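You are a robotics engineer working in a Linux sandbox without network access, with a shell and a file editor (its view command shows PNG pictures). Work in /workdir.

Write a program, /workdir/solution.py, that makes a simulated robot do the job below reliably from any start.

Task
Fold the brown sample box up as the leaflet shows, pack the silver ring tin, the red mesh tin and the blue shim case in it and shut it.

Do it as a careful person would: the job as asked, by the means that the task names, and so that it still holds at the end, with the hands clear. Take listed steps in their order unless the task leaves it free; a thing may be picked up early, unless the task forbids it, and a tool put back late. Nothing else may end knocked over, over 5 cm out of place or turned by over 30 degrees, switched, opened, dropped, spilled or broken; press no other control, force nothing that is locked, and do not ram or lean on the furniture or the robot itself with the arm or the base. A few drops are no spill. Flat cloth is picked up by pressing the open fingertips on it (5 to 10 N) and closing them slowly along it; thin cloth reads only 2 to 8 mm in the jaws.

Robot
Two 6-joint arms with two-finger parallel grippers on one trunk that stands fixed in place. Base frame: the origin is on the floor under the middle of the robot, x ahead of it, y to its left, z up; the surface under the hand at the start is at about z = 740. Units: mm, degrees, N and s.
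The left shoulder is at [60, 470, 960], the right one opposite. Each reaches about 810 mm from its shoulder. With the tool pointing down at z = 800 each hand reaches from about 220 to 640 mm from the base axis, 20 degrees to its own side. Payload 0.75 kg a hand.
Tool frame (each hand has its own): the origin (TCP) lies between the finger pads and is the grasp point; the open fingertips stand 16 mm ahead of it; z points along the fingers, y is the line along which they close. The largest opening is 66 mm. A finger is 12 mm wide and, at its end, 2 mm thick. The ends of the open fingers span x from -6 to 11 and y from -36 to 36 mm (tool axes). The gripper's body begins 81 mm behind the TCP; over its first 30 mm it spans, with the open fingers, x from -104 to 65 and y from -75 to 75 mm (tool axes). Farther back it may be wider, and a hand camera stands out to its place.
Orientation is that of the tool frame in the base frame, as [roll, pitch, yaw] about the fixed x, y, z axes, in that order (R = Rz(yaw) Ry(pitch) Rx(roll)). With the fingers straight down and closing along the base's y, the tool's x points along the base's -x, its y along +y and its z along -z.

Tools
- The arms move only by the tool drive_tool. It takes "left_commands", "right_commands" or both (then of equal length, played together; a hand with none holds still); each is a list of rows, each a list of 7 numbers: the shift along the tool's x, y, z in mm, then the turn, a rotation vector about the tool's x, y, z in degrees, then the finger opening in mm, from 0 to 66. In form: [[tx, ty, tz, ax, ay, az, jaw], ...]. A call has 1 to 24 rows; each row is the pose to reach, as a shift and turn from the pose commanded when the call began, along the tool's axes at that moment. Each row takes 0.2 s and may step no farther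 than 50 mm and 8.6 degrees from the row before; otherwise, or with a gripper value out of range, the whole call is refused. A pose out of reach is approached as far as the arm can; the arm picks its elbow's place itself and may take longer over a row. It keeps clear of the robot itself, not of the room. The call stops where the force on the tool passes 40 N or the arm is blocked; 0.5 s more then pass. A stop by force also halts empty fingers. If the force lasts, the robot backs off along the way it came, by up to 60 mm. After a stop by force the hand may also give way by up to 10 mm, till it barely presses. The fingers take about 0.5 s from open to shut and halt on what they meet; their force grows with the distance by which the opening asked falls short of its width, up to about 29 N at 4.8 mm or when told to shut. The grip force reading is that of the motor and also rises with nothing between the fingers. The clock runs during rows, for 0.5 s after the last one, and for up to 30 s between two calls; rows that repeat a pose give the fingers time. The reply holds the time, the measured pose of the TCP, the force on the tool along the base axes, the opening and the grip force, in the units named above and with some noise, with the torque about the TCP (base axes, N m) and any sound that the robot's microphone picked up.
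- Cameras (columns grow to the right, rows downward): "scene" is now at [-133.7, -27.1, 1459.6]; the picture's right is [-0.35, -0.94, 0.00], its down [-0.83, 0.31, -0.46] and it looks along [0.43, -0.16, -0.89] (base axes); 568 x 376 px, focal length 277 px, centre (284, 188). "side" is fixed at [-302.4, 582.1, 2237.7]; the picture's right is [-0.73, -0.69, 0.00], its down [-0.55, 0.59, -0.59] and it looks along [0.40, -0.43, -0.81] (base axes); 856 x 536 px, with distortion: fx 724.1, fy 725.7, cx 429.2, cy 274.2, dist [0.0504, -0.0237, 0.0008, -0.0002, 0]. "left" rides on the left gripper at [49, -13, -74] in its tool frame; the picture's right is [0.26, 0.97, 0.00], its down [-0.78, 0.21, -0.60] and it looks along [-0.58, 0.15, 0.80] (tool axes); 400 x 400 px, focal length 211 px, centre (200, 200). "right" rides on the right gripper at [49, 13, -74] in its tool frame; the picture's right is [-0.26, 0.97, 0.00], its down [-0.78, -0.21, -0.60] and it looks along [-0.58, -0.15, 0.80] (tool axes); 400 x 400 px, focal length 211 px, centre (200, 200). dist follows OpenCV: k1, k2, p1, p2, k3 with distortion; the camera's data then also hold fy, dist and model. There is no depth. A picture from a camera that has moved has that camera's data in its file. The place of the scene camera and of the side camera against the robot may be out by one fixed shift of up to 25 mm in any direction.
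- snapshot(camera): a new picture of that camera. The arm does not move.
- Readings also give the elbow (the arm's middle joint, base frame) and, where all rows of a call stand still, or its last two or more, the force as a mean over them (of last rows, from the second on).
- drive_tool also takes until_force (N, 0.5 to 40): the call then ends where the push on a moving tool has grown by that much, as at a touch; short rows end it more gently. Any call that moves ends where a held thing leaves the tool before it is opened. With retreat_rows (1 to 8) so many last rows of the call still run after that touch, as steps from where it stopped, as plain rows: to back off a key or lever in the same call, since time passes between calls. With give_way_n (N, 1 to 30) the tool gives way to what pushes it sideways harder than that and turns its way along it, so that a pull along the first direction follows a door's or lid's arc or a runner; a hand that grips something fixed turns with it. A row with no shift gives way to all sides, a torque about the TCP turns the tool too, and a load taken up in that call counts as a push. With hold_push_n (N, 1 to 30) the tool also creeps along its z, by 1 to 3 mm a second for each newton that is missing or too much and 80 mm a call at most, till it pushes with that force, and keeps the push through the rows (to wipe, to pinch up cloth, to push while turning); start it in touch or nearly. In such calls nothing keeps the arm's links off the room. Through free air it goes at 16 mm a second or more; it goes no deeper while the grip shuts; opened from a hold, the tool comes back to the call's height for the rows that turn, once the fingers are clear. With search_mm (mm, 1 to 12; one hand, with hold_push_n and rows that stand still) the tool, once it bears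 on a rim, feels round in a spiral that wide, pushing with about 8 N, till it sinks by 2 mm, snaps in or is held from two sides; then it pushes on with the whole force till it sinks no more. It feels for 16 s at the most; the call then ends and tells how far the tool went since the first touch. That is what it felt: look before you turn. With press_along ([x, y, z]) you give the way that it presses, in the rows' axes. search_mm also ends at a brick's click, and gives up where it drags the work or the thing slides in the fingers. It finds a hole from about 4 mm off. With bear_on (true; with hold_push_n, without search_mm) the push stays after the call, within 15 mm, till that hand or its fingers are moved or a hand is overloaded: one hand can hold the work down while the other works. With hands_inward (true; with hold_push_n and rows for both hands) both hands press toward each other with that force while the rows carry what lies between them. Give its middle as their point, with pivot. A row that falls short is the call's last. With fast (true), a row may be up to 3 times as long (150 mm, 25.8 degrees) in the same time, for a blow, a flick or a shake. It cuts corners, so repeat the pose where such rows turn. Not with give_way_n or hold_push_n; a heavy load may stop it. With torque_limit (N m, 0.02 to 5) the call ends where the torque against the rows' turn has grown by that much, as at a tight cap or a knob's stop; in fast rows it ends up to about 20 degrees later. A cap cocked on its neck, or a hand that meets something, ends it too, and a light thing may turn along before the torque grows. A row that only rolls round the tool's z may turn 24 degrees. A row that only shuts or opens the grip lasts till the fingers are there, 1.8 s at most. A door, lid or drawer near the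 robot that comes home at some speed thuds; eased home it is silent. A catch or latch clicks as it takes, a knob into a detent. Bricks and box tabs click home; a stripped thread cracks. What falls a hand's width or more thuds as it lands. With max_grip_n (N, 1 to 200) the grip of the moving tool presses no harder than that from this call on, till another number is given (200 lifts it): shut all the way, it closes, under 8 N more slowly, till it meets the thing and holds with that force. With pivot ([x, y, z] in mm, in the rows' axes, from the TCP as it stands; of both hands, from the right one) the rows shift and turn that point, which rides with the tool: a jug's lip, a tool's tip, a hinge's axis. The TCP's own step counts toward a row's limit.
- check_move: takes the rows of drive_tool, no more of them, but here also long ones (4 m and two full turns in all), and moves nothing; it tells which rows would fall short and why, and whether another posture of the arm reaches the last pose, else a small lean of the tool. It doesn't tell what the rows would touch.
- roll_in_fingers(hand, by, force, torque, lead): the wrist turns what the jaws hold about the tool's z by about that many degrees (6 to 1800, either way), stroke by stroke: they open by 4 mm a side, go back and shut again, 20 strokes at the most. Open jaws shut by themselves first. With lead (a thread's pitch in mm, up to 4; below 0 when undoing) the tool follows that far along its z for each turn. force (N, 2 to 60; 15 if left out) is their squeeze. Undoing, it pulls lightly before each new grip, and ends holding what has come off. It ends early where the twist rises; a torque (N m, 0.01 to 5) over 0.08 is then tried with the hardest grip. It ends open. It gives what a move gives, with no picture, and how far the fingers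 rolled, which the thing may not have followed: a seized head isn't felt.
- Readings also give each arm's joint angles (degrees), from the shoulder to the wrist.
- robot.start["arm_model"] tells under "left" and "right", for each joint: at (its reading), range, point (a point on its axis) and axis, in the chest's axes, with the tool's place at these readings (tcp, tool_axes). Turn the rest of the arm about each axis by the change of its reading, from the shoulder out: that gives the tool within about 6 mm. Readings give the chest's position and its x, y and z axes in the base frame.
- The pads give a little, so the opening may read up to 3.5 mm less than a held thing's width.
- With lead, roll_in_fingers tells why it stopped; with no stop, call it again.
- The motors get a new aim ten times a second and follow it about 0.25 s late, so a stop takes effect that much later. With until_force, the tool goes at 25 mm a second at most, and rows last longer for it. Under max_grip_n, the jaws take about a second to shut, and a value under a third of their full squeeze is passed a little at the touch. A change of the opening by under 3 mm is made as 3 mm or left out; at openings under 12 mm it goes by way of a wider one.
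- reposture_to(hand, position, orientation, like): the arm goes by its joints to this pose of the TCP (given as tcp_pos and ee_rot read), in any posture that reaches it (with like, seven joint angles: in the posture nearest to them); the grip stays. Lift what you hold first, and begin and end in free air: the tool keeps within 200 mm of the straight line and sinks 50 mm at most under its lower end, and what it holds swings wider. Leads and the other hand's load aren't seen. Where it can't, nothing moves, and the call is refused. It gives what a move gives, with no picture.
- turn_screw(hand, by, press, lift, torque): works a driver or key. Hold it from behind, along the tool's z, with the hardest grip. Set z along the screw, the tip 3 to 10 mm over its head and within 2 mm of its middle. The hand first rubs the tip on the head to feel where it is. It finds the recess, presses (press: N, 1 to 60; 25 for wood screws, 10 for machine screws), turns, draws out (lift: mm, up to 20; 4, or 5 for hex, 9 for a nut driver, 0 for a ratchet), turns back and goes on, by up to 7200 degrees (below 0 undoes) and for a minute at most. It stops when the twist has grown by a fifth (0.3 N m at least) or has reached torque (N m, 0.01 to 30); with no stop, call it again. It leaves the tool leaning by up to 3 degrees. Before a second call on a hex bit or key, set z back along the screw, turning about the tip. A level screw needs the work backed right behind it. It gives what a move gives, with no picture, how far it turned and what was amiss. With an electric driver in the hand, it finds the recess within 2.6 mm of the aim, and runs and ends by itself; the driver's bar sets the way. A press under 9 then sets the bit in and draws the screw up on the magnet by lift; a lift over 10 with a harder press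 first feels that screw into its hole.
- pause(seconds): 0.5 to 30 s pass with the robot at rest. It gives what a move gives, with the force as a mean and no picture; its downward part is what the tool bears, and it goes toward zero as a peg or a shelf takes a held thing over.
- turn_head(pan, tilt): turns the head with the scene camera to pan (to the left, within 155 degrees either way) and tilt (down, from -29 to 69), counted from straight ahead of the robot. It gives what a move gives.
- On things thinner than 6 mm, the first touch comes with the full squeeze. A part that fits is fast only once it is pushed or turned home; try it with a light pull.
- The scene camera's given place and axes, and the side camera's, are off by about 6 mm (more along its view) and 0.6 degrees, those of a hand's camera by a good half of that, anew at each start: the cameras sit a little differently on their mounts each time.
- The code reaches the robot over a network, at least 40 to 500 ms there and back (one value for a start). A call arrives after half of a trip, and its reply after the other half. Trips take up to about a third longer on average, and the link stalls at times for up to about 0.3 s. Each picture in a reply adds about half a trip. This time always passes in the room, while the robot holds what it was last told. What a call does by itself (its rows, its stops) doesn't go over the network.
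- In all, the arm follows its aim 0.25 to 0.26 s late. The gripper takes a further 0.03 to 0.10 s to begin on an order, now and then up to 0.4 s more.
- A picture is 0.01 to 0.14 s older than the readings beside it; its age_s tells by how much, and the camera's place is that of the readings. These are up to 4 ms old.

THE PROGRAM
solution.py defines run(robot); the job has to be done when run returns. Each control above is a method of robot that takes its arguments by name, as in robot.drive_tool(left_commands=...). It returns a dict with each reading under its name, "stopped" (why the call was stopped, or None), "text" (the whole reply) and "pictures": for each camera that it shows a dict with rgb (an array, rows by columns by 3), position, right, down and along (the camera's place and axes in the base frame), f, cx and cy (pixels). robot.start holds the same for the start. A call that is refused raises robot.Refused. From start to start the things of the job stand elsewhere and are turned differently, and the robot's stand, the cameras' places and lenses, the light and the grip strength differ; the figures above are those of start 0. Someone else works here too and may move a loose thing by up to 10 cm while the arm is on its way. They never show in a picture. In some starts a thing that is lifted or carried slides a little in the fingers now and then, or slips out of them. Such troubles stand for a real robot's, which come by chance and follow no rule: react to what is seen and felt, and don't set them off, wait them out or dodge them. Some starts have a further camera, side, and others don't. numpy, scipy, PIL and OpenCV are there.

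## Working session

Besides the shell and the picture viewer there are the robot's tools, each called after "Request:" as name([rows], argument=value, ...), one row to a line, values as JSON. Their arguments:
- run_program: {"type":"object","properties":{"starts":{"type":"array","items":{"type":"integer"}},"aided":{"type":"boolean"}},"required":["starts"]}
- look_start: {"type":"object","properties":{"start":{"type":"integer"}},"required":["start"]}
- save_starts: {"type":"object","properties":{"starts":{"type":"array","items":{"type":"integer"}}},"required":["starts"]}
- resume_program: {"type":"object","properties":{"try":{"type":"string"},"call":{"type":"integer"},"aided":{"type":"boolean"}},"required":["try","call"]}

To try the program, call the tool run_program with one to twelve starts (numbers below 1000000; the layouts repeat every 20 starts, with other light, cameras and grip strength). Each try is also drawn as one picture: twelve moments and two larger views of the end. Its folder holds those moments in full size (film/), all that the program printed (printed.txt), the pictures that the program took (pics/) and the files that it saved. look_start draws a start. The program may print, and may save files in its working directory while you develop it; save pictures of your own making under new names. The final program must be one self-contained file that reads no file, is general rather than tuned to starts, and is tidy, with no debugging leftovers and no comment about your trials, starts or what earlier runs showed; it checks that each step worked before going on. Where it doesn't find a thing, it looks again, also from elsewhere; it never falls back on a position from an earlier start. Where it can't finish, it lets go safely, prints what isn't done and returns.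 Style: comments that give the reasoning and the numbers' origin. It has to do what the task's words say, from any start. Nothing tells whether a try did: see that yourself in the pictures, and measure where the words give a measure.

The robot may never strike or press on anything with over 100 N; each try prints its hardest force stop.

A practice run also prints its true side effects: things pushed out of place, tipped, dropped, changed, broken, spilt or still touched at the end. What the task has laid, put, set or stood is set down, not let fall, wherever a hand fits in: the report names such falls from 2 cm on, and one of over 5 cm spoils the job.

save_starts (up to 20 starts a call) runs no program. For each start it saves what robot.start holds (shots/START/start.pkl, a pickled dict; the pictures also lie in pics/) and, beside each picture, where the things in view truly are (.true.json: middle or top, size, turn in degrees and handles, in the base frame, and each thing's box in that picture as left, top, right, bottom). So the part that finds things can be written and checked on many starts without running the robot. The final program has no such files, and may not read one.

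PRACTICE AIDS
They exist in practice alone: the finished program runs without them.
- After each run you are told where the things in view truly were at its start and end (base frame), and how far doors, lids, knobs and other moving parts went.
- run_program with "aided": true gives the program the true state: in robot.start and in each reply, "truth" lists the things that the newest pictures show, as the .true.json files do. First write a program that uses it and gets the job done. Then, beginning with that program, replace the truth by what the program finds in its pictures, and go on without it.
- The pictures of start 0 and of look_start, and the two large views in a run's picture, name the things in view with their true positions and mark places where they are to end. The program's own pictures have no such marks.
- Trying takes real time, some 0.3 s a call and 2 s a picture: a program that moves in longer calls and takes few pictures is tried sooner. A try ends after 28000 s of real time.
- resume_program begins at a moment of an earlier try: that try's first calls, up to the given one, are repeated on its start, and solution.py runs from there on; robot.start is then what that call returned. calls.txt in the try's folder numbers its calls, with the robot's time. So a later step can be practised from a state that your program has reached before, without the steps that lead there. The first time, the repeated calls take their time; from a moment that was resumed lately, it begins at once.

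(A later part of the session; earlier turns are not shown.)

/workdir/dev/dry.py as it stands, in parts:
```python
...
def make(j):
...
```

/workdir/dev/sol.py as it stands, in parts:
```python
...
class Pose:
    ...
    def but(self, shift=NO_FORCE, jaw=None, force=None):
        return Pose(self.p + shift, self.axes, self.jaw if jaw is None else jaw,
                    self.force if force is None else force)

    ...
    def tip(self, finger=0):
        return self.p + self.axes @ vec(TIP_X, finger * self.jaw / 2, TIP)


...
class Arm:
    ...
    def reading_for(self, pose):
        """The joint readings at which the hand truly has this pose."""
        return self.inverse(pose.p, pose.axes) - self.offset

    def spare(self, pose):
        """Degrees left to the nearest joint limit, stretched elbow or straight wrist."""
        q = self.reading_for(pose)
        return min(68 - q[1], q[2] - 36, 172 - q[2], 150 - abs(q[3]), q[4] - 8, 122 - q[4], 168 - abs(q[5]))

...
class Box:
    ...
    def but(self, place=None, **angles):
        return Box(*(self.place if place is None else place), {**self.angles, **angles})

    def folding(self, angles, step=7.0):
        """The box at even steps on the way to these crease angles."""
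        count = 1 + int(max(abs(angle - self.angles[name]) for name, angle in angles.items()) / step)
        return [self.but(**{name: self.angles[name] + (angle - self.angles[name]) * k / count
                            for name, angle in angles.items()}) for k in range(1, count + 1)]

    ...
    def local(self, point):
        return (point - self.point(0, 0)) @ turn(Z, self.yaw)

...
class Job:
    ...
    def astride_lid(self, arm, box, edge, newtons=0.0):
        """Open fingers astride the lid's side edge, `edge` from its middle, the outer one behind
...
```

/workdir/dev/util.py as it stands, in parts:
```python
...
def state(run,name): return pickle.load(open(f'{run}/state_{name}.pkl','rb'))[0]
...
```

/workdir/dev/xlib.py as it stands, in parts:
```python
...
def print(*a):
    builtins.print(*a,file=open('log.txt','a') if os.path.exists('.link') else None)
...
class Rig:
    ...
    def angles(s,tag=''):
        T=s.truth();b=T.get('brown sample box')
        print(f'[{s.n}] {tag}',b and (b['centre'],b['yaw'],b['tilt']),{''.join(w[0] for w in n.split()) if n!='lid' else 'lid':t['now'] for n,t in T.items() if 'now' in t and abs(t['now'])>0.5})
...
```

```bash
cd /workdir && cat src/64_hold.py src/66_fold.py
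```

```text
    # ---- holding the box down, sliding it and looking at it

    def pressing_pose(self, arm, ways, leans, work=None):
        """A pose that stands the shut fingers on the first point of one of these ways and can
        follow it. The hand leans to its own side, which gives reach and room for the other."""
        things = cKDTree(self.obstacles())

        def along(way, lean, aside, yaw):
            toward = heading(arm.shoulder - way[0]) - aside * arm.side
            axes = tool(toward + yaw * arm.side, lean, toward)
            path = [tip_at(point + 2 * sin(lean) * Z, axes, 0) for point in way]
            fingers = finger_points(path[0])
            if things.query(fingers[fingers[:, 2] > way[0][2] + 9])[0].min() > 5:
                return path + [path[-1].but(60 * Z)]
        return self.choose(arm, product(ways, leans, (0, 25, 50), (-90, -135, 180, 135, 90, 20)), along, work)[1][0]

    def press(self, arm, pose, newtons, brace=NO_FORCE):
        self.travel(arm, pose.but(10 * Z))
        self.rig.move(arm, pose, pose.but(force=-0.7 * newtons * Z), pose.but(force=brace - newtons * Z), step=4)

    def lift_off(self, *arms):
        self.rig.play({arm: self.rig.line(arm, [arm.aim.but(force=NO_FORCE), arm.aim.but(6 * Z, force=NO_FORCE)], 3)
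                       + self.rig.line(arm, [arm.aim.but(60 * Z, force=NO_FORCE)], 20, arm.aim.but(6 * Z, force=NO_FORCE))
                       for arm in arms})

    def hold(self, arm, spots, newtons, brace=NO_FORCE, work=None):
        """Pin the box to the bench at one of these spots. The bench's friction takes only about
        a third of that force, so the hand braces against half of the push that is to come."""
        self.go_home(self.other(arm))
        ways = [[self.box.point(*spot, CARD)] for spot in spots]
        self.press(arm, self.pressing_pose(arm, ways, (25, 32, 40), work), newtons, brace)

    def locate(self, picture):
        """Update the box's place from a picture; a wider search follows if it was moved."""
        box, share, count = fit_place(picture, self.box)
        if share < 0.6 or count < 30:
            place, _ = search_blank(picture, self.box, 130, self.box.yaw + np.arange(-45, 46, 3))
            box, share, count = max((box, share, count), fit_place(picture, self.box.but(place)), key=lambda f: f[2])
        note("locate", box.place - self.box.place, box.place, share, count, ang())
        if share < 0.5 or count < 30:
            return False
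        self.box = self.box.but(box.place)
        return True

    def find_box(self, arm, u=30.0, v=0.0, distance=250):
        for du, more in ((0, 0), (50, 50), (-60, 30)):
            if self.locate(self.look_from(arm, self.box.point(u + du, v), distance + more)):
                return
        raise Trouble("the box is not to be seen")

    def slide(self, goal, left_spots, right_spots):
        """Slide the box under two fingertips, which grip the card better than the bench does."""
        for attempt in range(5):
            way = goal - self.box.place
            if np.hypot(*way[:2]) < 8 + 2 * attempt and abs(way[2]) < 3 + attempt:
                return
            for arm in self.rig.arms:
                self.go_home(arm)
            stages = [self.box.but(place) for place in np.linspace(self.box.place, goal, 4)]
            left, right = ([[box.point(*spot, CARD) for box in stages] for spot in spots]
                           for spots in (left_spots, right_spots))
            right = self.pressing_pose(self.right, right, (25, 35))
            poses = self.pressing_pose(self.left, left, (25, 35), [right]), right
            for arm, pose in zip(self.rig.arms, poses):
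                self.press(arm, pose, 5)
            shifts = [[self.box.but(self.box.place + way * f).point(*self.box.local(pose.tip())) - pose.tip()
                       for f in np.linspace(0, 1, 20)] for pose in poses]
            # The lead of 3.5 N is about what the friction of the bench and the joints takes.
            self.rig.play({arm: [pose.but(d, force=3.5 * min(k / 3, 1) * unit(shift[-1]) - 5 * Z)
                                 for k, d in enumerate(shift)]
                           for arm, pose, shift in zip(self.rig.arms, poses, shifts)})
            show(self.left, "slid"), show(self.right, "slid")
            self.lift_off(*self.rig.arms)
            self.box = self.box.but(goal)
            self.go_home(self.left)
            self.find_box(self.right)
        raise Trouble("the box could not be slid into reach")

    def to_first_station(self):
        self.slide(FOLDING_PLACE, ((-45, 70), (-20, 112), (30, 70), (45, 112)),
                   ((150, -55), (130, -70), (90, -110), (30, -112), (-40, -112)))


    def to_front_station(self):
        self.slide(FRONT_PLACE, ((35, 40), (15, 40)), ((-135, -50), (-95, -50)))
    # ---- folding

    def across_hinge(self, name, finger, lean, sideways=0.0):
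        """Tool axes for work on a panel with a level hinge, `finger` being the outer, lower
        one. `lean` tips the hand outward, `sideways` along the hinge. Gives axes and finger."""
        outward = self.box.yaw + heading(PANELS[name].way)
        return turn(level(outward), sideways) @ tool(outward - 90 * finger, lean, outward), finger

    def kink(self, arm, name, along, axes, finger, stages):
        """Start a fold on flat card. No fingertip fits under it, so one is stood on the
        bench, pushed against the cut edge and swung up: friction takes the edge along.
        A stage holds the angles to which the creases bend and the lifting force that takes."""
        rig, flat = self.rig, self.box.but(**dict.fromkeys(stages[0][0], 0.0))
        outward, width = flat.way(name), 40.3 if name == "inner" else PANELS[name].width

        def at(box, shift, force=NO_FORCE):
            return tip_at(box.on(name, width, along) + shift, axes, FOLD_JAW, finger, force)
        beside = at(flat, 5 * outward + (2 * abs(axes[2, 1]) + 5 * abs(axes[2, 0]) - CARD / 2) * Z)
        self.travel(arm, beside.but(9 * Z), height=min(TABLE + 100, arm.aim.p[2]))
        rig.settle(arm)
        rig.move(arm, beside.but(-2 * Z), step=3)
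        show(arm, "bench")
        # The touch shows at what height the readings put the bench.
        level_error = (arm.true_pose().tip(finger)[2] - TABLE - CARD / 2) * Z
        path = [at(flat, level_error, -f * EDGE_PUSH * outward - down * Z) for f, down in
                zip((0.1, 0.2, 0.3, 0.4, 0.5, 0.6, 0.7, 0.85, 1, 1, 1, 1), (4, 5, 5, 5, 5, 5, 5, 5, 5, 5, 3, 1))]
        box, lift = flat, 0.0
        for (angles, next_lift), shares in zip(stages, (np.linspace(0.1, 1, 17) ** 1.6, np.linspace(0.15, 1, 7))):
            for f in shares:
                bent = box.but(**{crease: box.angles[crease] * (1 - f) + f * angle for crease, angle in angles.items()})
                up = lift + (next_lift - lift) * min(4 * f, 1)
                path.append(at(bent, level_error, up * bent.normal(name) - EDGE_PUSH * bent.way(name)))
            box, lift = bent, next_lift
        rig.play({arm: path})
        show(arm, "kinked")
        rig.pause(3)
        clear = path[-1].but(force=NO_FORCE)
        rig.move(arm, clear, beside.but(10 * outward).at_height(clear.p[2]), step=6)
        show(arm, "let go")

    def start_fold(self, arm, name, along, axes, finger, stages):
        """Kink a panel until a finger can surely get under its edge."""
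        for _ in range(5):
            if self.box.on(name, PANELS[name].width)[2] > TABLE + 13:
                return
            self.kink(arm, name, along, axes, finger, stages)
            self.gauge(self.rig.picture(arm), list(stages[0][0]))
        raise Trouble(f"the {name} did not come up")

    def behind(self, box, name, along, axes, finger, newtons=0.0):
        """Pose in which the outer finger bears on a panel of `box`, `overlap` short of its
        edge: with its face on the edge at first, later with its tip on the card."""
        outward, way = turn(Z, box.yaw) @ PANELS[name].way, box.way(name)
        overlap = 14 if name == "inner" else 12
        slope = 85 - np.degrees(np.arcsin(-axes[:, 2] @ outward))
        if wrap(heading([way @ outward, way[2]]) - 120) + 120 < slope:
            way = cos(slope) * outward + sin(slope) * Z
        point = box.on(name, PANELS[name].width, along, -CARD / 2) - overlap * way
        point[2] = max(point[2], TABLE + 3 + 5 * abs(axes[2, 0]))
        return tip_at(point, axes, FOLD_JAW, finger, newtons * box.normal(name))

    def fold_over(self, arm, name, along, hand, stages, seconds=SETTING_TIME):
        """Take a started fold through stages of (crease angles, force on the panel, the hand's
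        lean), and hold it at the last while the creases set. They spring back by two fifths."""
        rig, box, (_, newtons, lean) = self.rig, self.box, stages[0]
        path = [self.behind(box, name, along, *hand(lean))]
        for angles, next_newtons, next_lean in stages[1:]:
            steps = box.folding(angles)
            path += [self.behind(between, name, along, *hand(lean + (next_lean - lean) * k / len(steps)),
                                 newtons + (next_newtons - newtons) * min(k / 4, 1)) for k, between in enumerate(steps, 1)]
            box, newtons, lean = steps[-1], next_newtons, next_lean
        outward = turn(Z, box.yaw) @ PANELS[name].way
        self.travel(arm, path[0].but(14 * outward), height=path[0].p[2] + 30, step=8)
        if S.get("stepwise"):
            for k in range(0, len(path), 2):
                rig.move(arm, *path[k:k + 2], step=8)
                show(arm, k)
        else:
            rig.move(arm, *path, path[-1], step=8)
        show(arm, "folded")
        rig.pause(seconds)
        show(arm, "held")
        folded = {crease: max(0.45 * box.angles[crease], self.box.angles[crease] - 5) for crease in stages[-1][0]}
        back = [self.behind(between, name, along, *hand(lean)) for between in box.folding(folded, 10)]
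        rig.move(arm, *back, back[-1].but(10 * outward + 30 * Z), step=12)
        show(arm, "released")

    def gauge(self, picture, names):
        true = truth_angles()
        self.box = self.box.but(**{name: true[name] for name in names})

    def measure(self, arm, names, u, v, distance=190):
        """Look at the box and update its place and the angles of these panels."""
        picture = self.look_from(arm, self.box.point(u, v, 20), distance)
        self.gauge(picture, names)
        self.locate(picture)

    def raise_side(self, arm):
        name, s = f"{arm.name} side", arm.side
        axes, finger = self.across_hinge(name, s, 45)
        self.measure(arm, [name], 0, 110 * s)
        self.start_fold(arm, name, -15, axes, finger, [({name: 45}, 5.5)])
        self.fold_over(arm, name, -15, partial(self.across_hinge, name, s), [({}, 0, 45), ({name: 143}, 9, 45)])
        self.measure(arm, [name, f"{arm.name} front ear", f"{arm.name} back ear"], 0, 90 * s)

    def straighten_side(self, arm):
        """Folding the ears pushes the side out, which lifts them; a nudge stands it up again."""
        name = f"{arm.name} side"
        self.fold_over(arm, name, -15, partial(self.across_hinge, name, arm.side), [({}, 0, 35), ({name: 95}, 3.5, 35)], 2)

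    def against_ear(self, arm, name, angle, face, lean, newtons=0.0):
        """Shut fingers against the outside of an ear at this angle. Pushed high up, the ear
        would tip the side wall in and dig into the base; so the hand leans out, the tip
        touches low and far from the hinge, and it slides a little inward and up as it goes."""
        box, done = self.box.but(**{name: angle}), np.clip((angle - 50) / 80, 0, 1)
        normal = unit(box.normal(name) * (1, 1, 0))
        contact = box.on(name, PANELS[name].width - 12 - 7 * done, 0, -CARD / 2)
        contact[2] = TABLE + 14 + 9 * done
        tilt = lean * level(heading(arm.shoulder - contact))
        tilt = tilt - normal * max(20 + tilt @ normal, 0) * (1 - done)
        axes = tool(heading(normal) + face, np.linalg.norm(tilt), heading(tilt))
        pose = tip_at(contact, axes, 0, force=newtons * normal)
        points = finger_points(pose)
        return pose.but(-((points[points[:, 2] < TABLE + 42] - contact) @ normal).max() * normal)

    def fold_ear(self, arm, name, angle):
        rig, start = self.rig, self.box.angles[name]
        angles = np.linspace(start - 22, angle, 2 + int((angle - start + 22) / 6))
        (lean, face), path = self.choose(arm, product((0, 8, 16, 24, 32), (0, 180)), lambda lean, face: [
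            self.against_ear(arm, name, a, face, lean, 2.5 * np.clip((a - start) / 40, 0, 1)) for a in angles])
        self.travel(arm, path[0], height=TABLE + 85, step=12)
        rig.move(arm, *path, path[-1])
        show(arm, "ear folded", lean, face, angle)
        rig.pause(SETTING_TIME)
        show(arm, "ear held")
        back = [self.against_ear(arm, name, a, face, lean) for a in np.arange(angle, 0.5 * angle, -6)]
        rig.move(arm, *back, back[-1].but(45 * Z), step=12)
        show(arm, "ear released")

    def let_go(self, holder):
        self.go_home(self.other(holder))
        self.lift_off(holder)
        self.go_home(holder)

    def sides(self):
        for arm in (self.right, self.left):
            holder = self.other(arm)
            self.hold(holder, [(-15, -25 * arm.side)], 24, 6 * level(self.box.yaw + 90 * arm.side))
            self.raise_side(arm)
            self.let_go(holder)

    def ears(self):
        for end, u in (("front", -66), ("back", 66)):
            for arm in (self.left, self.right):
                holder, name = self.other(arm), f"{arm.name} {end} ear"
                self.hold(holder, [(-1.4 * u, -35 * arm.side)], 10)
                self.measure(arm, [name, f"{arm.name} side"], u, 80 * arm.side)
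                self.fold_ear(arm, name, 138)
                if end == "back":
                    self.straighten_side(arm)
                self.measure(arm, [name, f"{arm.name} side"], u, 80 * arm.side)
                self.let_go(holder)

    def at_front(self, u, height, lean, jaw, finger=-1, push=(0, 0), aside=1.0):
        """The right hand across the front wall, off to its own side to leave the left one room.
        Finger -1 is the outer one; `push` is inward and upward."""
        axes, _ = self.across_hinge("front", -1, lean, -11 * aside)
        return tip_at(self.box.point(u, -15 - 27 * aside, height), axes, jaw, finger,
                      push[0] * level(self.box.yaw) + push[1] * Z)

    def hold_for_front(self):
        work = [self.at_front(*pose) for pose in ((-112, 5, -25, 0), (-100, 35, -25, 0),
                                                  (-72, 30, 20, 66), (-72, 15, 0, 20), (-72, 70, 0, 20))]
        self.hold(self.left, [(22, 36), (28, 36)], 24, -5 * level(self.box.yaw), work)

    def steps(self, arm, tag, *poses, step=5, **options):
        path = self.rig.line(arm, poses, step)
        for k in range(0, len(path), 3):
            self.rig.play({arm: path[k:k + 3]}, **options)
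            show(arm, tag, k)

    def crease_roll(self):
        rig, arm, strip = self.rig, self.right, ["front", "top", "inner"]
        self.measure(arm, strip, -110, -40)
        self.start_fold(arm, "inner", -15, *self.across_hinge("front", -1, 17),
                        [({"front": 10, "top": 17, "inner": 13}, 3), ({"front": 0, "top": 48, "inner": 13}, 5)])
        save("kinked")
        self.fork()

    def fork(self):
        rig, arm, strip = self.rig, self.right, ["front", "top", "inner"]
        self.travel(arm, self.at_front(-163, 4, 22, 50, aside=0), height=TABLE + 50, step=8)
        self.steps(arm, "fork", self.at_front(-149, 4, 22, 46, push=(3, 0), aside=0),
                   self.at_front(-132, 5, 15, 30, push=(8, 0), aside=0.4), self.at_front(-121, 5, 0, 16, push=(3, -4)))
        rig.move(arm, *[self.at_front(-113, 5, 0, 0, 0, (0, -2))] * 3, max_grip_n=15)
        show(arm, "pinched", rig.reply["right_grip_force"])
        self.steps(arm, "lean", self.at_front(-112, 6, -25, 0, 0, (0, -2)))
        rig.pause(SETTING_TIME)
        show(arm, "held")
        self.steps(arm, "lift", self.at_front(-109, 21, -25, 0, 0, (2, 5)), self.at_front(-97, 37, -25, 0, 0, (4, 4)))
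        rig.pause(3)
        rig.move(arm, *[self.at_front(-105, 28, -10, 0, 0)] * 2, *[self.at_front(-105, 28, -10, 30, 0)] * 2,
                 self.at_front(-103, 85, -5, 30, 0), step=10)
        show(arm, "released")
        self.measure(arm, strip, -90, -40)

    def raise_front(self):
        """Push the front wall upright with the outer finger; the open inner one clears the roll."""
        rig, arm = self.rig, self.right

        def behind_front(box, newtons):
            angle = max(box.angles["front"], 55)
            u, _, height = box.local(box.on("front", 43, 0, -CARD / 2)) - 11 * vec(-cos(angle), 0, sin(angle))
            return self.at_front(u, max(height, 5), 20, OPEN, -1, (newtons * sin(angle), newtons * cos(angle)))
        boxes = [self.box] + self.box.folding({"front": 85})
        path = [behind_front(box, min(3 * k, 4.5)) for k, box in enumerate(boxes)]
        overhang = max(0, (path[0].tip(-1) - self.box.on("inner", 43)) @ level(self.box.yaw))
        self.travel(arm, path[0].but(-(overhang + 15) * level(self.box.yaw)), height=TABLE + 110, step=10)
        rig.move(arm, *path, path[-1], step=8)
        show(arm, "up")
        rig.pause(SETTING_TIME)
        show(arm, "up")
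        back = [behind_front(box, 0) for box in boxes[-1].folding({"front": 45}, 10)]
        rig.move(arm, *back, back[-1].but(-10 * level(self.box.yaw)), back[-1].but(70 * Z), step=12)
        self.measure(arm, ["front", "top", "inner"], -90, -40)

    def caliper(self, box, gap, newtons):
        """The inner fingertip pushing on the inner wall, the outer one `gap` behind the front wall,
        whose crease takes 0.2 N m."""
        rolled = box.angles["top"] + box.angles["inner"]
        outer = box.local(box.on("front", np.interp(rolled, (100, 180), (31, 14)), 0, -CARD / 2))
        inner = box.local(box.on("inner", 32, 0, -CARD / 2))
        lean = min(heading((inner - outer)[::2]), 27)
        outermost = min(outer[0], box.local(box.on("top", 0, 0, -CARD / 2))[0])
        push = newtons * box.normal("inner") @ turn(Z, box.yaw)
        if gap <= 0:
            push[0] = min(push[0] + (200 - push[0] * inner[2] + push[2] * (inner[0] + 69)) / outer[2], 4)
        return self.at_front(inner[0], inner[2], lean, (inner[0] - outermost) / cos(lean) + gap, 1, push[::2])

    def lock_front(self):
        rig, arm, box = self.rig, self.right, self.box
        self.travel(arm, self.caliper(box, 12, 0).but(-12 * box.normal("inner")), height=TABLE + 110, step=10)
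        for (front, top, inner), gap, newtons in (((70, 78, 10), 8, 3.5), ((90, 67, 8), 0, 2.5), ((90, 88, 14), 0, 6),
                                                  ((90, 94, 42), 0, 8)):
            steps = box.folding({"front": front, "top": top, "inner": inner})
            rig.move(arm, *[self.caliper(between, gap, newtons) for between in steps], step=8, max_grip_n=200)
            show(arm, "roll")
            box = steps[-1]
            if inner < 12:
                rig.home_in(arm)
        for _ in range(3):
            if self.click_home():
                return
        raise Trouble("the tabs did not click home")

    def click_home(self):
        """The tabs scrape over the base, which takes a pinch at the very foot of the wall. Pushed
        down while the pinch eases, they catch in their slots; a press on the top drives them home."""
        rig, arm, heard = self.rig, self.right, self.rig.clicks
        low = self.at_front(-58.5, 7, 0, 26, 0, (0, -7))
        rig.move(arm, low.at_height(arm.aim.p[2]).but(force=arm.aim.force), low, low, low, step=4)
        show(arm, "low")
        pinch = self.at_front(-65.5, 7, 0, 0, 0, (0, -5))
        rig.move(arm, *[pinch] * 6, *[pinch.but(force=-28 * Z)] * 2, step=2, max_grip_n=200)
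        show(arm, "pinched", rig.reply["right_grip_force"])
        rig.move(arm, *[pinch.but(force=-14 * Z)] * 5, max_grip_n=12)
        show(arm, "eased", rig.reply["right_grip_force"])
        free = pinch.but(jaw=24)
        rig.move(arm, *[free] * 3, free.but(52 * Z, force=NO_FORCE), step=10)
        show(arm, "free")
        top = self.at_front(-63.5, 47, 0, 0, 0)
        rig.move(arm, *[top.but(10 * Z)] * 3, top, *[top.but(force=-30 * Z)] * 3, top, top.but(12 * Z), step=4)
        show(arm, "pressed")
        return rig.clicks > heard
```

```bash
cd /workdir && cat src/68_lid.py dev/harness.py dev/util.py dev/dry.py dev/t13.py build.sh lg.sh solution.py
```

```text
    # ---- the lid

    def on_front(self, box, height, jaw):
        """The right hand upright astride the locked front wall."""
        return tip_at(box.point(-65.7, -15, height), tool(box.yaw + 90), jaw)

    def drag(self, goal):
        """Take the tray by its front wall and slide it to a place."""
        rig, arm = self.rig, self.right
        for attempt in range(4):
            self.find_box(arm)
            way = goal - self.box.place
            if np.hypot(*way[:2]) < 8 + 2 * attempt and abs(way[2]) < 3 + attempt:
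                return
            self.travel(arm, self.on_front(self.box, 28, 40), step=12)
            rig.move(arm, *[arm.aim.but(jaw=0)] * 2, max_grip_n=15)
            rig.move(arm, *[self.on_front(self.box.but(place), 28, 0) for place in np.linspace(self.box.place, goal, 12)])
            rig.home_in(arm)
            show(arm, "dragged")
            self.box = self.box.but(goal)
            rig.move(arm, *[arm.aim.but(jaw=40)] * 3, arm.aim.but(40 * Z, jaw=40), step=12)
        raise Trouble("the tray could not be slid into reach")

    def to_lid_station(self):
        self.box = self.box.but(front=90, top=90, inner=90, **{"left side": 89, "right side": 89,
                                                                 "left front ear": 90, "right front ear": 90})
        self.lift_off(self.left)
        self.go_home(self.left)
        self.drag(LID_PLACE)

    def astride_lid(self, arm, box, edge, newtons=0.0):
        """Open fingers astride the lid's side edge, `edge` from its middle, the outer one behind
        it. Near the bench the hand has to come from above; higher up it comes from the side."""
        s, raised = arm.side, box.angles["back"] + box.angles["lid"]
        flat, finger = self.across_hinge(f"{arm.name} wing", s, np.interp(raised, (15, 55), (45, 72)))
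        axes = turn(level(box.yaw - 90), raised) @ flat
        tip = box.on("lid", 85, s * edge, -CARD / 2) + 17 * axes[:, 2]
        tip[2] = max(tip[2], TABLE + 3)
        return tip_at(tip, axes, OPEN, finger, newtons * box.normal("lid"))

    def grip_tray(self):
        self.travel(self.right, self.on_front(self.box, 26, 40), step=12)
        self.rig.move(self.right, *[self.right.aim.but(jaw=0)] * 2, max_grip_n=22)

    def crease_back(self, angle=90, seconds=0.5):
        rig, arm, box = self.rig, self.left, self.box
        self.grip_tray()
        upright, edge, tilt = self.right.aim, box.point(-70.5, 0), turn(level(box.yaw - 90), 10)
        rig.move(self.right, Pose(edge + tilt @ (upright.p - edge), tilt @ upright.axes, 0), step=3)
        rig.picture(self.right);show(self.right, "tilted")
        under = self.astride_lid(arm, box.but(back=6), 121.7)
        self.travel(arm, under.but(45 * level(box.yaw + 90) + 25 * Z))
        rig.move(arm, under.but(22 * level(box.yaw + 90)), under, step=10)
        rig.picture(arm);show(arm, "under")
        rig.move(self.right, upright.but(force=-3 * Z), step=3)
        show(arm, "lowered")
        ups = box.but(back=6).folding({"back": angle, "lid": 7}, 5)
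        rig.move(arm, *[self.astride_lid(arm, b, 121.7, min(k / 2, 2.2)) for k, b in enumerate(ups)])
        show(arm, "raised")
        rig.pause(seconds)
        show(arm, "raised")
        downs = [self.astride_lid(arm, b, 121.7) for b in ups[-1].folding({"back": angle / 3, "lid": 0}, 6)]
        rig.move(arm, *downs, downs[-1].but(-60 * downs[-1].axes[:, 2]))
        show(arm, "released")

    def fold_wing(self, arm):
        name, s, holder = f"{arm.name} wing", arm.side, self.other(arm)
        (lean, finger, sideways), work = self.choose(
            arm, product((45, 35, 28), (s, -s), (0, 10, 20)), lambda lean, finger, sideways: [
                self.behind(self.box.but(**{name: a}), name, 0, *self.across_hinge(name, finger, lean, sideways))
                for a in (0, 60, 110, 160)])
        note(name, lean, finger, sideways)
        hand = partial(self.across_hinge, name, finger, sideways=sideways)
        self.hold(holder, [(185, -25 * s), (175, -35 * s)], 24, 6 * level(self.box.yaw + 90 * s), work)
        self.measure(arm, [name], 185, 100 * s)
        self.start_fold(arm, name, 0, *hand(lean), [({name: 50}, 5.5)])
        self.fold_over(arm, name, 0, hand, [({}, 0, lean), ({name: 157}, 9, lean)])
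        self.measure(arm, [name], 185, 90 * s)
        self.let_go(holder)

    def wings(self):
        for arm in (self.right, self.left):
            self.fold_wing(arm)
"""dev harness: logs calls, saves pictures with beliefs and truth, checkpoints"""
import sys,os,pickle,time,traceback,builtins
sys.path.insert(0,'/workdir/dev')
import numpy as np, sol
from sol import *
np.set_printoptions(precision=1,suppress=True,linewidth=220)
NAMES={'left side':'left side','right side':'right side','left front ear':'left front ear','right front ear':'right front ear','left back ear':'left back ear','right back ear':'right back ear','front wall':'front','wall top':'top','inner wall':'inner','back wall':'back','lid':'lid','left lid wing':'left wing','right lid wing':'right wing','tuck flap':'flap','lid flap':'flap','flap':'flap'}
S={}
def note(*a):
    a=[round(float(x),2) if isinstance(x,(float,np.floating)) else x for x in a]
    builtins.print(f"[{S['P'].n}]" if 'P' in S else '',*a,file=open('log.txt','a'))
sol.note=note
class Proxy:
    def __init__(s,robot,n=0,T=None):
        s.r=robot;s.n=n;s.start=robot.start;s.Refused=robot.Refused;s.T=T or {};s.age={};s.eat(robot.start);s.last=robot.start;s.tag=''
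    def eat(s,r):
        for t in r.get('truth',[]) or []: k=t['name'].replace('brown sample box ','');k=NAMES.get(k,k);s.T[k]=t;s.age[k]=s.n
    def __getattr__(s,name):
        f=getattr(s.r,name)
        def call(**kw):
            r=f(**kw);s.n+=1;s.eat(r)
            if name=='snapshot':
                j=S['job'];c=kw['camera'];arm={'left':j.left,'right':j.right}.get(c)
                pickle.dump(dict(cam=c,shot=r['pictures'][c],camera=arm and arm.camera(),read=arm and arm.read,opening=arm and arm.opening,hands=[a.true_pose() for a in j.rig.arms],box=j.box,T=s.T,age=s.age,n=s.n,tag=sys._getframe(2).f_code.co_name+'<'+sys._getframe(3).f_code.co_name),open(f'snap{s.n:04d}.pkl','wb'))
            else:
                if 'left_tcp_pos' in r: s.last=r
                extra=[l[:150] for l in r.get('text','').split('\n') if l and not l.startswith(('time_s','left_','right_','chest','head pan','left joints','right joints','truth','stops so'))]
                if extra and name!='check_move': note('  !!',name,extra)
                j=S.get('job')
                if j: pickle.dump((s.n,name,[(a.joints,a.going,a.trim,a.commanded,a.aim) for a in j.rig.arms],{k:v for k,v in r.items() if k not in('text','pictures','truth')},s.T),open('calls.pkl','ab'))
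            return r
        return call
def truth_angles(): return {k:t['now'] for k,t in S['P'].T.items() if 'now' in t}
def ang():
    P=S['P'];b=P.T.get('brown sample box')
    if not b: return ''
    short=lambda n:''.join(w[0] for w in n.split()) if ' ' in n else n
    return f"T{[int(c) for c in b['centre']]} {b['yaw']+90:.0f} t{b['tilt']} "+' '.join(f"{short(k)}={t['now']:.0f}"+('' if P.age.get(k)==P.n else '?') for k,t in sorted(P.T.items()) if 'now' in t and abs(t['now'])>1.5)
def show(arm,*tag):
    j=S['job'];R=turn(Z,j.box.yaw);p=arm.true_pose()
    note(*tag,arm.name[0],'tip',j.box.local(p.tip()),'err',(p.tip()-arm.aim.but(jaw=arm.opening).tip())@R,'F',vec(*j.rig.reply[arm.name+'_wrist_force'])@R,'jaw',arm.opening,ang())
sol.show=show;sol.ang=ang;sol.truth_angles=truth_angles;sol.S=S
def save(name):
    j=S['job'];P=S['P'];r=j.rig.robot;j.rig.robot=None;unchunk(j)
    pickle.dump((j,P.n,P.T),open(f'state_{name}.pkl','wb'));j.rig.robot=r;note('=== saved',name,'call',P.n,'t',P.last['time_s'],ang())
def play(robot,stages,state=None,at=None):
    if state:
        j,n,T=pickle.load(open(state,'rb'))
        j.rig.__dict__.setdefault('clicks',0)
        if at:
            f=open(f'/workdir/runs/{at[0]}/calls.pkl','rb')
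            while True:
                n,_,arms,reply,T=pickle.load(f)
                if n==at[1]: break
            for a,v in zip(j.rig.arms,arms): a.joints,a.going,a.trim,a.commanded,a.aim=v
            j.rig.take(reply)
        P=S['P']=Proxy(robot,n,T);j.rig.robot=P
    else:
        P=S['P']=Proxy(robot);j=Job(P)
    S['job']=j
    try:
        for st in stages:
            if callable(st): st(j);save(st.__name__)
            else: eval('j.'+st+('' if '(' in st else '()'),{**vars(sol),'j':j});save(''.join(c for c in st if c.isalnum() or c=='_'))
    except Exception: note(traceback.format_exc()[-900:]);note(ang())
sol.debug=lambda *a:None
sol.save=save
def chunked(j,n=2,names=(),finger=0,minlen=12):
    """play long single-arm paths n rows at a time, logging"""
    rig=j.rig;old=type(rig).play
    def play(paths,**o):
        L=max(map(len,paths.values()))
        if L<minlen or sys._getframe(1).f_code.co_name=='travel': return old(rig,paths,**o)
        for k in range(0,L,n):
            old(rig,{a:p[k:k+n] or p[-1:] for a,p in paths.items()},**o)
            t=truth_angles()
            for a in paths: note(k,a.name[0],[t.get(m) for m in names],j.box.local(a.true_pose().tip(finger)),'aim',j.box.local(a.aim.tip(finger)),a.aim.force@turn(Z,j.box.yaw),'F',vec(*rig.reply[a.name+'_wrist_force'])@turn(Z,j.box.yaw),a.opening)
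    rig.play=play
def unchunk(j): j.rig.__dict__.pop('play',None)
import sys;sys.path.insert(0,'/workdir/dev')
from sol import *
import sol,pickle,glob,json,time
np.set_printoptions(precision=2,suppress=True,linewidth=200)
def calls(run):
    f=open(f'{run}/calls.pkl','rb');o=[]
    while True:
        try: o.append(pickle.load(f))
        except EOFError: return o
def snaps(run,tag=''):
    for f in sorted(glob.glob(f'{run}/snap*.pkl')):
        r=pickle.load(open(f,'rb'));r['file']=f
        if tag in r['tag']: yield r
def campic(shot): return Picture(shot['rgb'],Camera(vec(*shot['position']),np.stack([shot["right"], shot["down"], shot["along"]], 1),(shot['f'],shot['cx'],shot['cy'])))
def pic(r): return Picture(r['shot']['rgb'],r['camera']) if r['camera'] else campic(r['shot'])
def state(run,name): return pickle.load(open(f'{run}/state_{name}.pkl','rb'))[0]
def sheet(ims,cols,path='/workdir/pics/m1.png'):
    ims=[np.uint8(np.clip(np.nan_to_num(i),0,255)) for i in ims];ims=[i if i.ndim==3 else np.dstack([i]*3) for i in ims]
    h=max(i.shape[0] for i in ims);w=max(i.shape[1] for i in ims);ims=[np.pad(i,((0,h-i.shape[0]),(0,w-i.shape[1]),(0,0))) for i in ims]
    ims+=[ims[0]*0]*(-len(ims)%cols);cv2.imwrite(path,np.vstack([np.hstack(ims[i:i+cols]) for i in range(0,len(ims),cols)])[...,::-1])
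"""dry run with ideal kinematics: reach and clearances"""
from util import *
import harness
sol.save=lambda n:None;sol.note=lambda *a:print(*a) if a[0]=="choose" else None;sol.show=lambda *a:None;sol.ang=lambda:''
LOG={}
def where():
    f=sys._getframe(2);n=[]
    while f:
        if f.f_code.co_filename.endswith('sol.py') and f.f_code.co_name not in('move','play','<dictcomp>'): n.append(f.f_code.co_name+(':'+f.f_locals['name'] if isinstance(f.f_locals.get('name'),str) and f.f_code.co_name not in('measure',) else ''))
        f=f.f_back
    return '>'.join(n[::-1][1:][:3])
def fore(a):
    L=a.forward(a.inverse(a.aim.p,a.aim.axes))[2];f=np.linspace(L[2][0],L[3][0],14)
    return np.vstack([f+30*d for d in(X,-X,Y,-Y,Z,-Z)])
def make(j):
    rig=j.rig
    def play(paths,**o):
        w=where();ob=cKDTree(j.obstacles())
        for k in range(max(map(len,paths.values()))):
            for arm,p in paths.items():
                new=p[min(k,len(p)-1)];a,b=arm.commanded;arm.aim=new;c,d=arm.commanded=arm.command_for(new)
                if np.linalg.norm(c-a)>50 or np.linalg.norm(to_rotvec(b.T@d))>8.6: print('STEP',w,np.linalg.norm(c-a),np.linalg.norm(to_rotvec(b.T@d)))
                arm.read=arm.joints;arm.opening=new.jaw
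            H=[np.vstack([hand_points(a.aim),fore(a)]) for a in rig.arms];hh=gap(*H)
            for arm in paths:
                body=arm.aim.p+BODY@arm.aim.axes.T
                room=max([m for m in(-20,-10,0,10,20,30) if clear_of_room(arm,arm.aim,m)]+[-99])
                v=vec(arm.spare(arm.aim),hh,ob.query(body)[0].min(),body[:,2].min()-TABLE,room);key=w+' '+arm.name[0]
                LOG[key]=np.minimum(LOG.get(key,v),v)
    rig.play=play;rig.pause=lambda s:None;rig.picture=lambda a:None;j.locate=lambda p:True
def report(all=False):
    print('spare, hand-hand, body-things, body-table, room')
    for k,v in LOG.items():
        if all or v[0]<3 or v[1]<30 or v[2]<18 or v[3]<25 or v[4]<10: print(k.ljust(70),v.round())
    LOG.clear()
def fresh(run='runs/013_start0'):
    j=state(run,'calibrate');k=Job.__new__(Job);rig=j.rig
    R=sol.Rig;sol.Rig=lambda r:rig;k.__init__(None);sol.Rig=R;k.box=j.box;make(k);return k
def verbose(): sol.debug=lambda o,m,path,f:print('   ',o,round(m),np.min([f(p) for p in path[::-3]+path[:1]],0).round())
def verbose():
    def dbg(o,m,path,f):
        arm=sys._getframe(1).f_locals['arm'];q=np.array([arm.reading_for(p) for p in path])
        print('   ',o,round(m),np.min([f(p) for p in path[::-3]+path[:1]],0).round(),q.min(0)[1:].round(),q.max(0)[1:].round())
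    sol.debug=dbg
def verbose(fn=None):
    def dbg(o,m,path,f):
        if not path or (fn and sys._getframe(2).f_code.co_name!=fn): return
        arm=sys._getframe(1).f_locals['arm'];q=np.array([arm.reading_for(p) for p in path])
        if m>0: print('   ',str(o).replace('np.float64','').replace('array',''),round(m),np.min([f(p) for p in path[::-3]+path[:1]],0).round(),q.min(0)[1:].round(),q.max(0)[1:].round())
    sol.debug=dbg
from dry import *
j=state('runs/042_start0','to_lid_station');make(j)
j.crease_back();report(True)
#!/bin/sh
cd /workdir; cat src/[0-9]*.py > dev/sol.py
#!/bin/sh
# usage: lg.sh [sed-delete-pattern of angle tags]
f=$(ls -d /workdir/runs/* | tail -1)/log.txt
if [ -n "$1" ]; then sed -E "s/ ($1)=[-0-9?]*//g" $f; else cat $f; fi | cut -c1-220
import sys; sys.path.insert(0,'/workdir/dev')
from harness import *
def exp(j):
    sol.EDGE_PUSH=20
    j.rig.move(j.left,j.left.aim.but(force=-30*Z+10*level(j.box.yaw-90)));show(j.left)
    chunked(j,2,['right wing'],-1)
    j.kink(j.right,'right wing',0,*j.across_hinge('right wing',-1,35),[({'right wing':50},7)])
def run(robot): play(robot,[exp],'/workdir/runs/042_start0/state_held.pkl')
```

```bash
cd /workdir && ls runs/042_start0 runs/042_start0/film pics start0/pics | head -120; tail -30 runs/042_start0/log.txt | cut -c1-220
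```

```text
pics:
m1.png
m2.png

runs/042_start0:
calls.pkl
calls.txt
film
film.png
log.txt
pics
printed.txt
snap0317.pkl
snap0325.pkl
snap0331.pkl
snap0342.pkl
snap0346.pkl
solution.py
state_exp.pkl
state_held.pkl
state_lock_front.pkl
state_to_lid_station.pkl

runs/042_start0/film:
00_874s.png
01_874s.png
02_925s.png
03_925s.png
04_925s.png
05_925s.png
06_976s.png
07_976s.png
08_976s.png
09_976s.png
10_1008s.png
11_1008s.png

start0/pics:
000_left.json
000_left.png
000_right.json
000_right.png
000_scene.json
000_scene.png
000_side.json
000_side.png
[303] roll r tip [-56.  -42.4  22.5] err [-1.2 -0.1 -0.9] F [-8.3 -4.3  5.4] jaw 32.1 T[443, -41, 741] 16 t0 front=91 inner=40 lbe=84 lfe=90 ls=91 rbe=84 rfe=90 rs=91 top=97
[304]   !! drive_tool ['stopped in row 2 (right hand): the held thing left the tool; the commanded pose is now the measured one']
[306] low r tip [-56.7 -44.4   6.2] err [ 1.8 -2.4 -0.8] F [-0.1 -1.7  8.4] jaw 27.2 T[445, -41, 741] 17 t0 front=90 inner=57 lbe=84 lfe=90 ls=91 rbe=84 rfe=90 rs=91 top=98
[307] pinched 28.9 r tip [-65.3 -44.3   5.3] err [ 0.2 -2.3 -1.7] F [ 9.4  3.8 16.3] jaw 8.3 T[445, -41, 741] 17 t0 front=90 inner=109 lbe=84 lfe=90 ls=88 rbe=84 rfe=90 rs=88 top=71
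[308] eased 12.7 r tip [-66.  -44.3   4.5] err [-0.5 -2.3 -2.5] F [ 1.8 -0.1  4.7] jaw 8.8 T[445, -41, 741] 16 t0 front=90 inner=102 lbe=84 lfe=90 ls=88 rbe=84 rfe=90 rs=88 top=78
[309] free r tip [-66.4 -42.4  56.2] err [-0.9 -0.4 -2.8] F [ 4.   0.6 -3.2] jaw 23.8 T[445, -42, 741] 16 t0 front=89 inner=100 lbe=84 lfe=90 ls=88 rbe=84 rfe=90 rs=88 top=79
[310]   !! drive_tool ['heard: click, click']
[311] pressed r tip [-65.  -42.6  55.3] err [-1.5 -0.6 -3.7] F [-0.6 -0.9 -4.8] jaw 0.0 T[444, -42, 741] 16 t0 front=89 inner=89 lbe=84 lfe=90 ls=89 rbe=84 rfe=90 rs=89 top=90
[311] === saved lock_front call 311 t 927.8 T[444, -42, 741] 16 t0 front=89 inner=89 lbe=84 lfe=90 ls=89 rbe=84 rfe=90 rs=89 top=90
[317] locate [ 3.1 -3.3  0.3] [451.6 -43.1  16.7] 1.0 173 T[448, -44, 741] 16 t0 front=89 inner=89 lbe=84 lfe=90 ls=89 rbe=84 rfe=90? rs=89 top=90
[322] dragged r tip [-206.1   47.    26.6] err [-2.4 -0.4 -1.4] F [ 4.5  4.3 -5.3] jaw 9.0 T[299, -31, 743] 9 t0 front=89 inner=90 lbe=84 lfe=90 ls=89 rbe=84 rfe=90? rs=89 top=90
[325] locate [-1.6 -0.8 -0.1] [303.4 -30.8   9.9] 0.99 167 T[299, -31, 742] 9 t0 front=89 inner=90 lbe=84 lfe=90 ls=89 rbe=84 rfe=90? rs=89 top=90
[325] === saved to_lid_station call 325 t 965.6 T[299, -31, 742] 9 t0 front=89 inner=90 lbe=84 lfe=90 ls=89 rbe=84 rfe=90? rs=89 top=90
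[331] locate [-0.3 -0.3 -0.2] [303.1 -31.1   9.7] 0.99 95 T[299, -31, 742] 9 t0 front=89? inner=90 lbe=84 lfe=90 ls=89 rbe=84 rfe=90? rs=89 top=90?
[331] === saved held call 331 t 984.0 T[299, -31, 742] 9 t0 front=89? inner=90 lbe=84 lfe=90 ls=89 rbe=84 rfe=90? rs=89 top=90?
[335] 6 [ 187.  -128.     6.2] r tip [ 186.9 -111.2   18. ] err [ 1.9 -0.9 -0.6] F [-9.6 -2.1  3.1] jaw 41.0 T[299, -31, 742] 9 t0 front=89? inner=90 lbe=84 lfe=90 ls=89 rbe=84 rfe=90? rs=89 top=90?
[336] 3 [ 188.6 -127.8    6.2] r tip [ 188.5 -111.    18. ] err [ 3.5 -0.7  2.4] F [-1.8 -0.7  2.5] jaw 41.0 T[299, -31, 742] 9 t0 front=89? inner=90 lbe=84 lfe=90 ls=89 rbe=84 rfe=90? rs=89 top=90?
[337] 0 [ 187.1 -127.9    1.8] r tip [ 187.2 -111.1   13.6] err [ 2.2 -0.8  1. ] F [-7.2 -2.   2.9] jaw 41.0 T[299, -31, 742] 9 t0 front=89? inner=90 lbe=84 lfe=90 ls=89 rbe=84 rfe=90? rs=89 top=90?
[338] -2 [ 187.1 -127.8    0.2] r tip [ 187.1 -111.    12. ] err [ 2.1 -0.7  1.4] F [-10.3  -3.9   5.1] jaw 41.0 T[299, -31, 742] 9 t0 front=89? inner=90 lbe=84 lfe=90 ls=89 rbe=84 rfe=90? rs=89 top=90?
[339] -4 [ 187.3 -127.6    0.3] r tip [ 187.3 -110.8   12.1] err [ 2.3 -0.5  3.5] F [-5.9 -2.3  5.4] jaw 40.9 T[299, -31, 742] 9 t0 front=89? inner=90 lbe=84 lfe=90 ls=89 rbe=84 rfe=90? rs=89 top=90?
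[340] -6 [ 187.5 -127.5    0.2] r tip [ 187.5 -110.9   12. ] err [ 2.5 -0.5  5.4] F [-10.2  -3.    7.9] jaw 40.7 T[299, -31, 742] 9 t0 front=89? inner=90 lbe=84 lfe=90 ls=89 rbe=84 rfe=90? rs=89 top=90?
[341] -2 [ 187.1 -128.2    0.1] r tip [ 187.1 -111.4   11.9] err [ 2.1 -1.1  1.3] F [ 4.3  1.1 -2.6] jaw 41.0 T[299, -31, 742] 9 t0 front=89? inner=90 lbe=84 lfe=90 ls=89 rbe=84 rfe=90? rs=89 top=90?
[343] 1 [ 187.7 -128.7    0.3] r tip [ 187.9 -111.9   12. ] err [ 2.9 -6.5  0.4] F [-3.5 -4.7  3.7] jaw 41.0 T[299, -31, 742] 9 t0 front=89? inner=90 lbe=84 lfe=90 ls=89 rbe=84 rfe=90? rs=89 top=90?
[344] 2 [ 184.5 -121.9    1.3] r tip [ 184.4 -104.9   13.1] err [-0.6  0.4  1.5] F [-10.9  -5.    2. ] jaw 41.3 T[299, -31, 742] 9 t0 front=89? inner=90 lbe=84 lfe=90 ls=89 rbe=84 rfe=90? rs=89 top=90?
[345] 3 [ 185.2 -121.8    1.2] r tip [ 185.1 -104.8   12.9] err [0.1 0.5 1.3] F [-5.8 -4.8  1.6] jaw 41.3 T[299, -31, 742] 9 t0 front=89? inner=90 lbe=84 lfe=90 ls=89 rbe=84 rfe=90? rs=89 top=90?
[347] 5 [ 185.5 -121.8    1.1] r tip [ 185.4 -104.7   12.9] err [0.4 0.6 1.3] F [-0.1 -4.2  1.5] jaw 41.6 T[299, -31, 742] 9 t0 front=89? inner=90 lbe=84 lfe=90 ls=89 rbe=84 rfe=90? rs=89 top=90?
[348] 8 [ 184.6 -121.6    1.3] r tip [ 184.5 -105.2   12.7] err [-0.5  0.2  1.1] F [-2.7 -8.8  1.9] jaw 40.0 T[299, -31, 742] 9 t0 front=89? inner=90 lbe=84 lfe=90 ls=89 rbe=84 rfe=90? rs=89 top=90?
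[349] 11 [ 184.2 -121.7    1.5] r tip [ 184.  -105.2   12.9] err [-1.   0.1  1.3] F [ -5.9 -14.2   2. ] jaw 40.2 T[299, -31, 742] 9 t0 front=89? inner=90 lbe=84 lfe=90 ls=89 rbe=84 rfe=90? rs=89 top=90?
[350] 14 [ 184.  -121.8    1.2] r tip [ 183.9 -105.1   12.8] err [-1.1  0.2  1.2] F [ -5.1 -16.    1.8] jaw 40.7 T[299, -31, 742] 9 t0 front=89? inner=90 lbe=84 lfe=90 ls=89 rbe=84 rfe=90? rs=89 top=90?
[350] === saved exp call 350 t 1007.7 T[299, -31, 742] 9 t0 front=89? inner=90 lbe=84 lfe=90 ls=89 rbe=84 rfe=90? rs=89 top=90?
```

View /workdir/runs/042_start0/film.png

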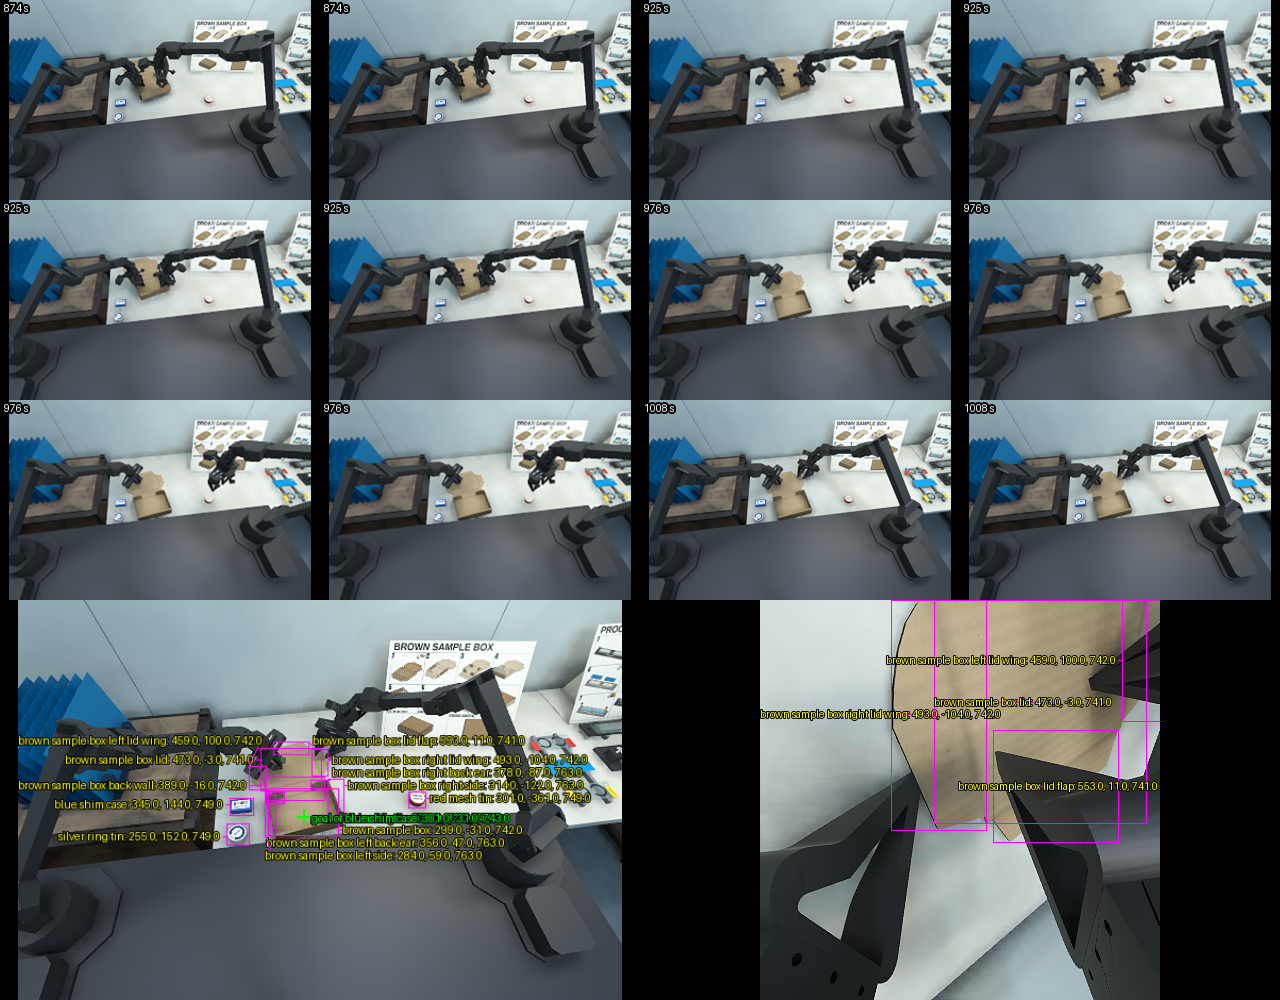

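```bash
cd /workdir && ls; ls runs | head -60 | tr '\n' ' '; grep -l leaflet -r dev/*.py | head
```

```text
build.sh
dev
geo0.py
lg.sh
mont.py
pics
runs
shots
solution.py
src
start0
002_start0 003_start14 004_start14 005_start14 006_start0 007_start13 008_start0 009_start0 010_start0 011_start0 012_start0 013_start0 013_start15 013_start6 014_start0 015_start0 016_start0 017_start0 018_start0 019_start0 020_start0 021_start0 022_start0 023_start0 024_start0 025_start0 026_start0 027_start0 028_start0 029_start0 030_start0 031_start0 032_start0 033_start0 034_start0 035_start0 036_start0 037_start0 038_start0 039_start0 040_start0 041_start0 042_start0 043_start0 044_start0 045_start0 046_start0 dev/sol.py
```

```bash
cd /workdir && ./build.sh && cat > dev/t14.py <<'E'
from dry import *
j=state('runs/042_start0','to_lid_station');make(j)
arm=j.left;box=j.box
for b in [box.but(back=6)]+box.but(back=6).folding({"back":90,"lid":7},8):
    p=j.astride_lid(arm,b,121.7);print(round(b.angles['back']),arm.reading_for(p).round(),round(arm.spare(p)),box.local(p.tip()).round())
print(j.rig.robot)
s=pickle.load(open('shots/0/start.pkl','rb'))
for jn in s['arm_model']['left']['joints'] if 'joints' in s['arm_model']['left'] else s['arm_model']['left']: print(jn)
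E
python3 dev/t14.py
```

```text
6 [-33.  43.  95. -78.  29.  29.] 21 [196.  86.  26.]
14 [-35.  39. 101. -90.  23.  45.] 15 [191.  86.  42.]
21 [ -36.   35.  108. -117.   26.   77.] 18 [183.  87.  62.]
29 [ -37.   33.  114. -134.   33.  100.] 16 [172.  89.  80.]
37 [ -37.   33.  119. -142.   43.  114.] 8 [158.  91.  96.]
44 [ -37.   33.  122. -145.   53.  125.] 5 [141.  93. 109.]
52 [ -38.   33.  125. -145.   61.  134.] 5 [123.  95. 119.]
59 [ -41.   32.  128. -151.   65.  146.] -1 [106.  95. 126.]
67 [ -44.   33.  131. -156.   69.  156.] -6 [ 89.  95. 130.]
75 [ -47.   34.  133. -161.   74.  166.] -11 [ 70.  95. 131.]
82 [ -51.   35.  135. -165.   80.  176.] -15 [ 52.  95. 130.]
90 [ -54.   38.  136. -168.   86. -175.] -18 [ 34.  95. 126.]
None
at
range
point
axis
slides
tcp
tool_axes
```

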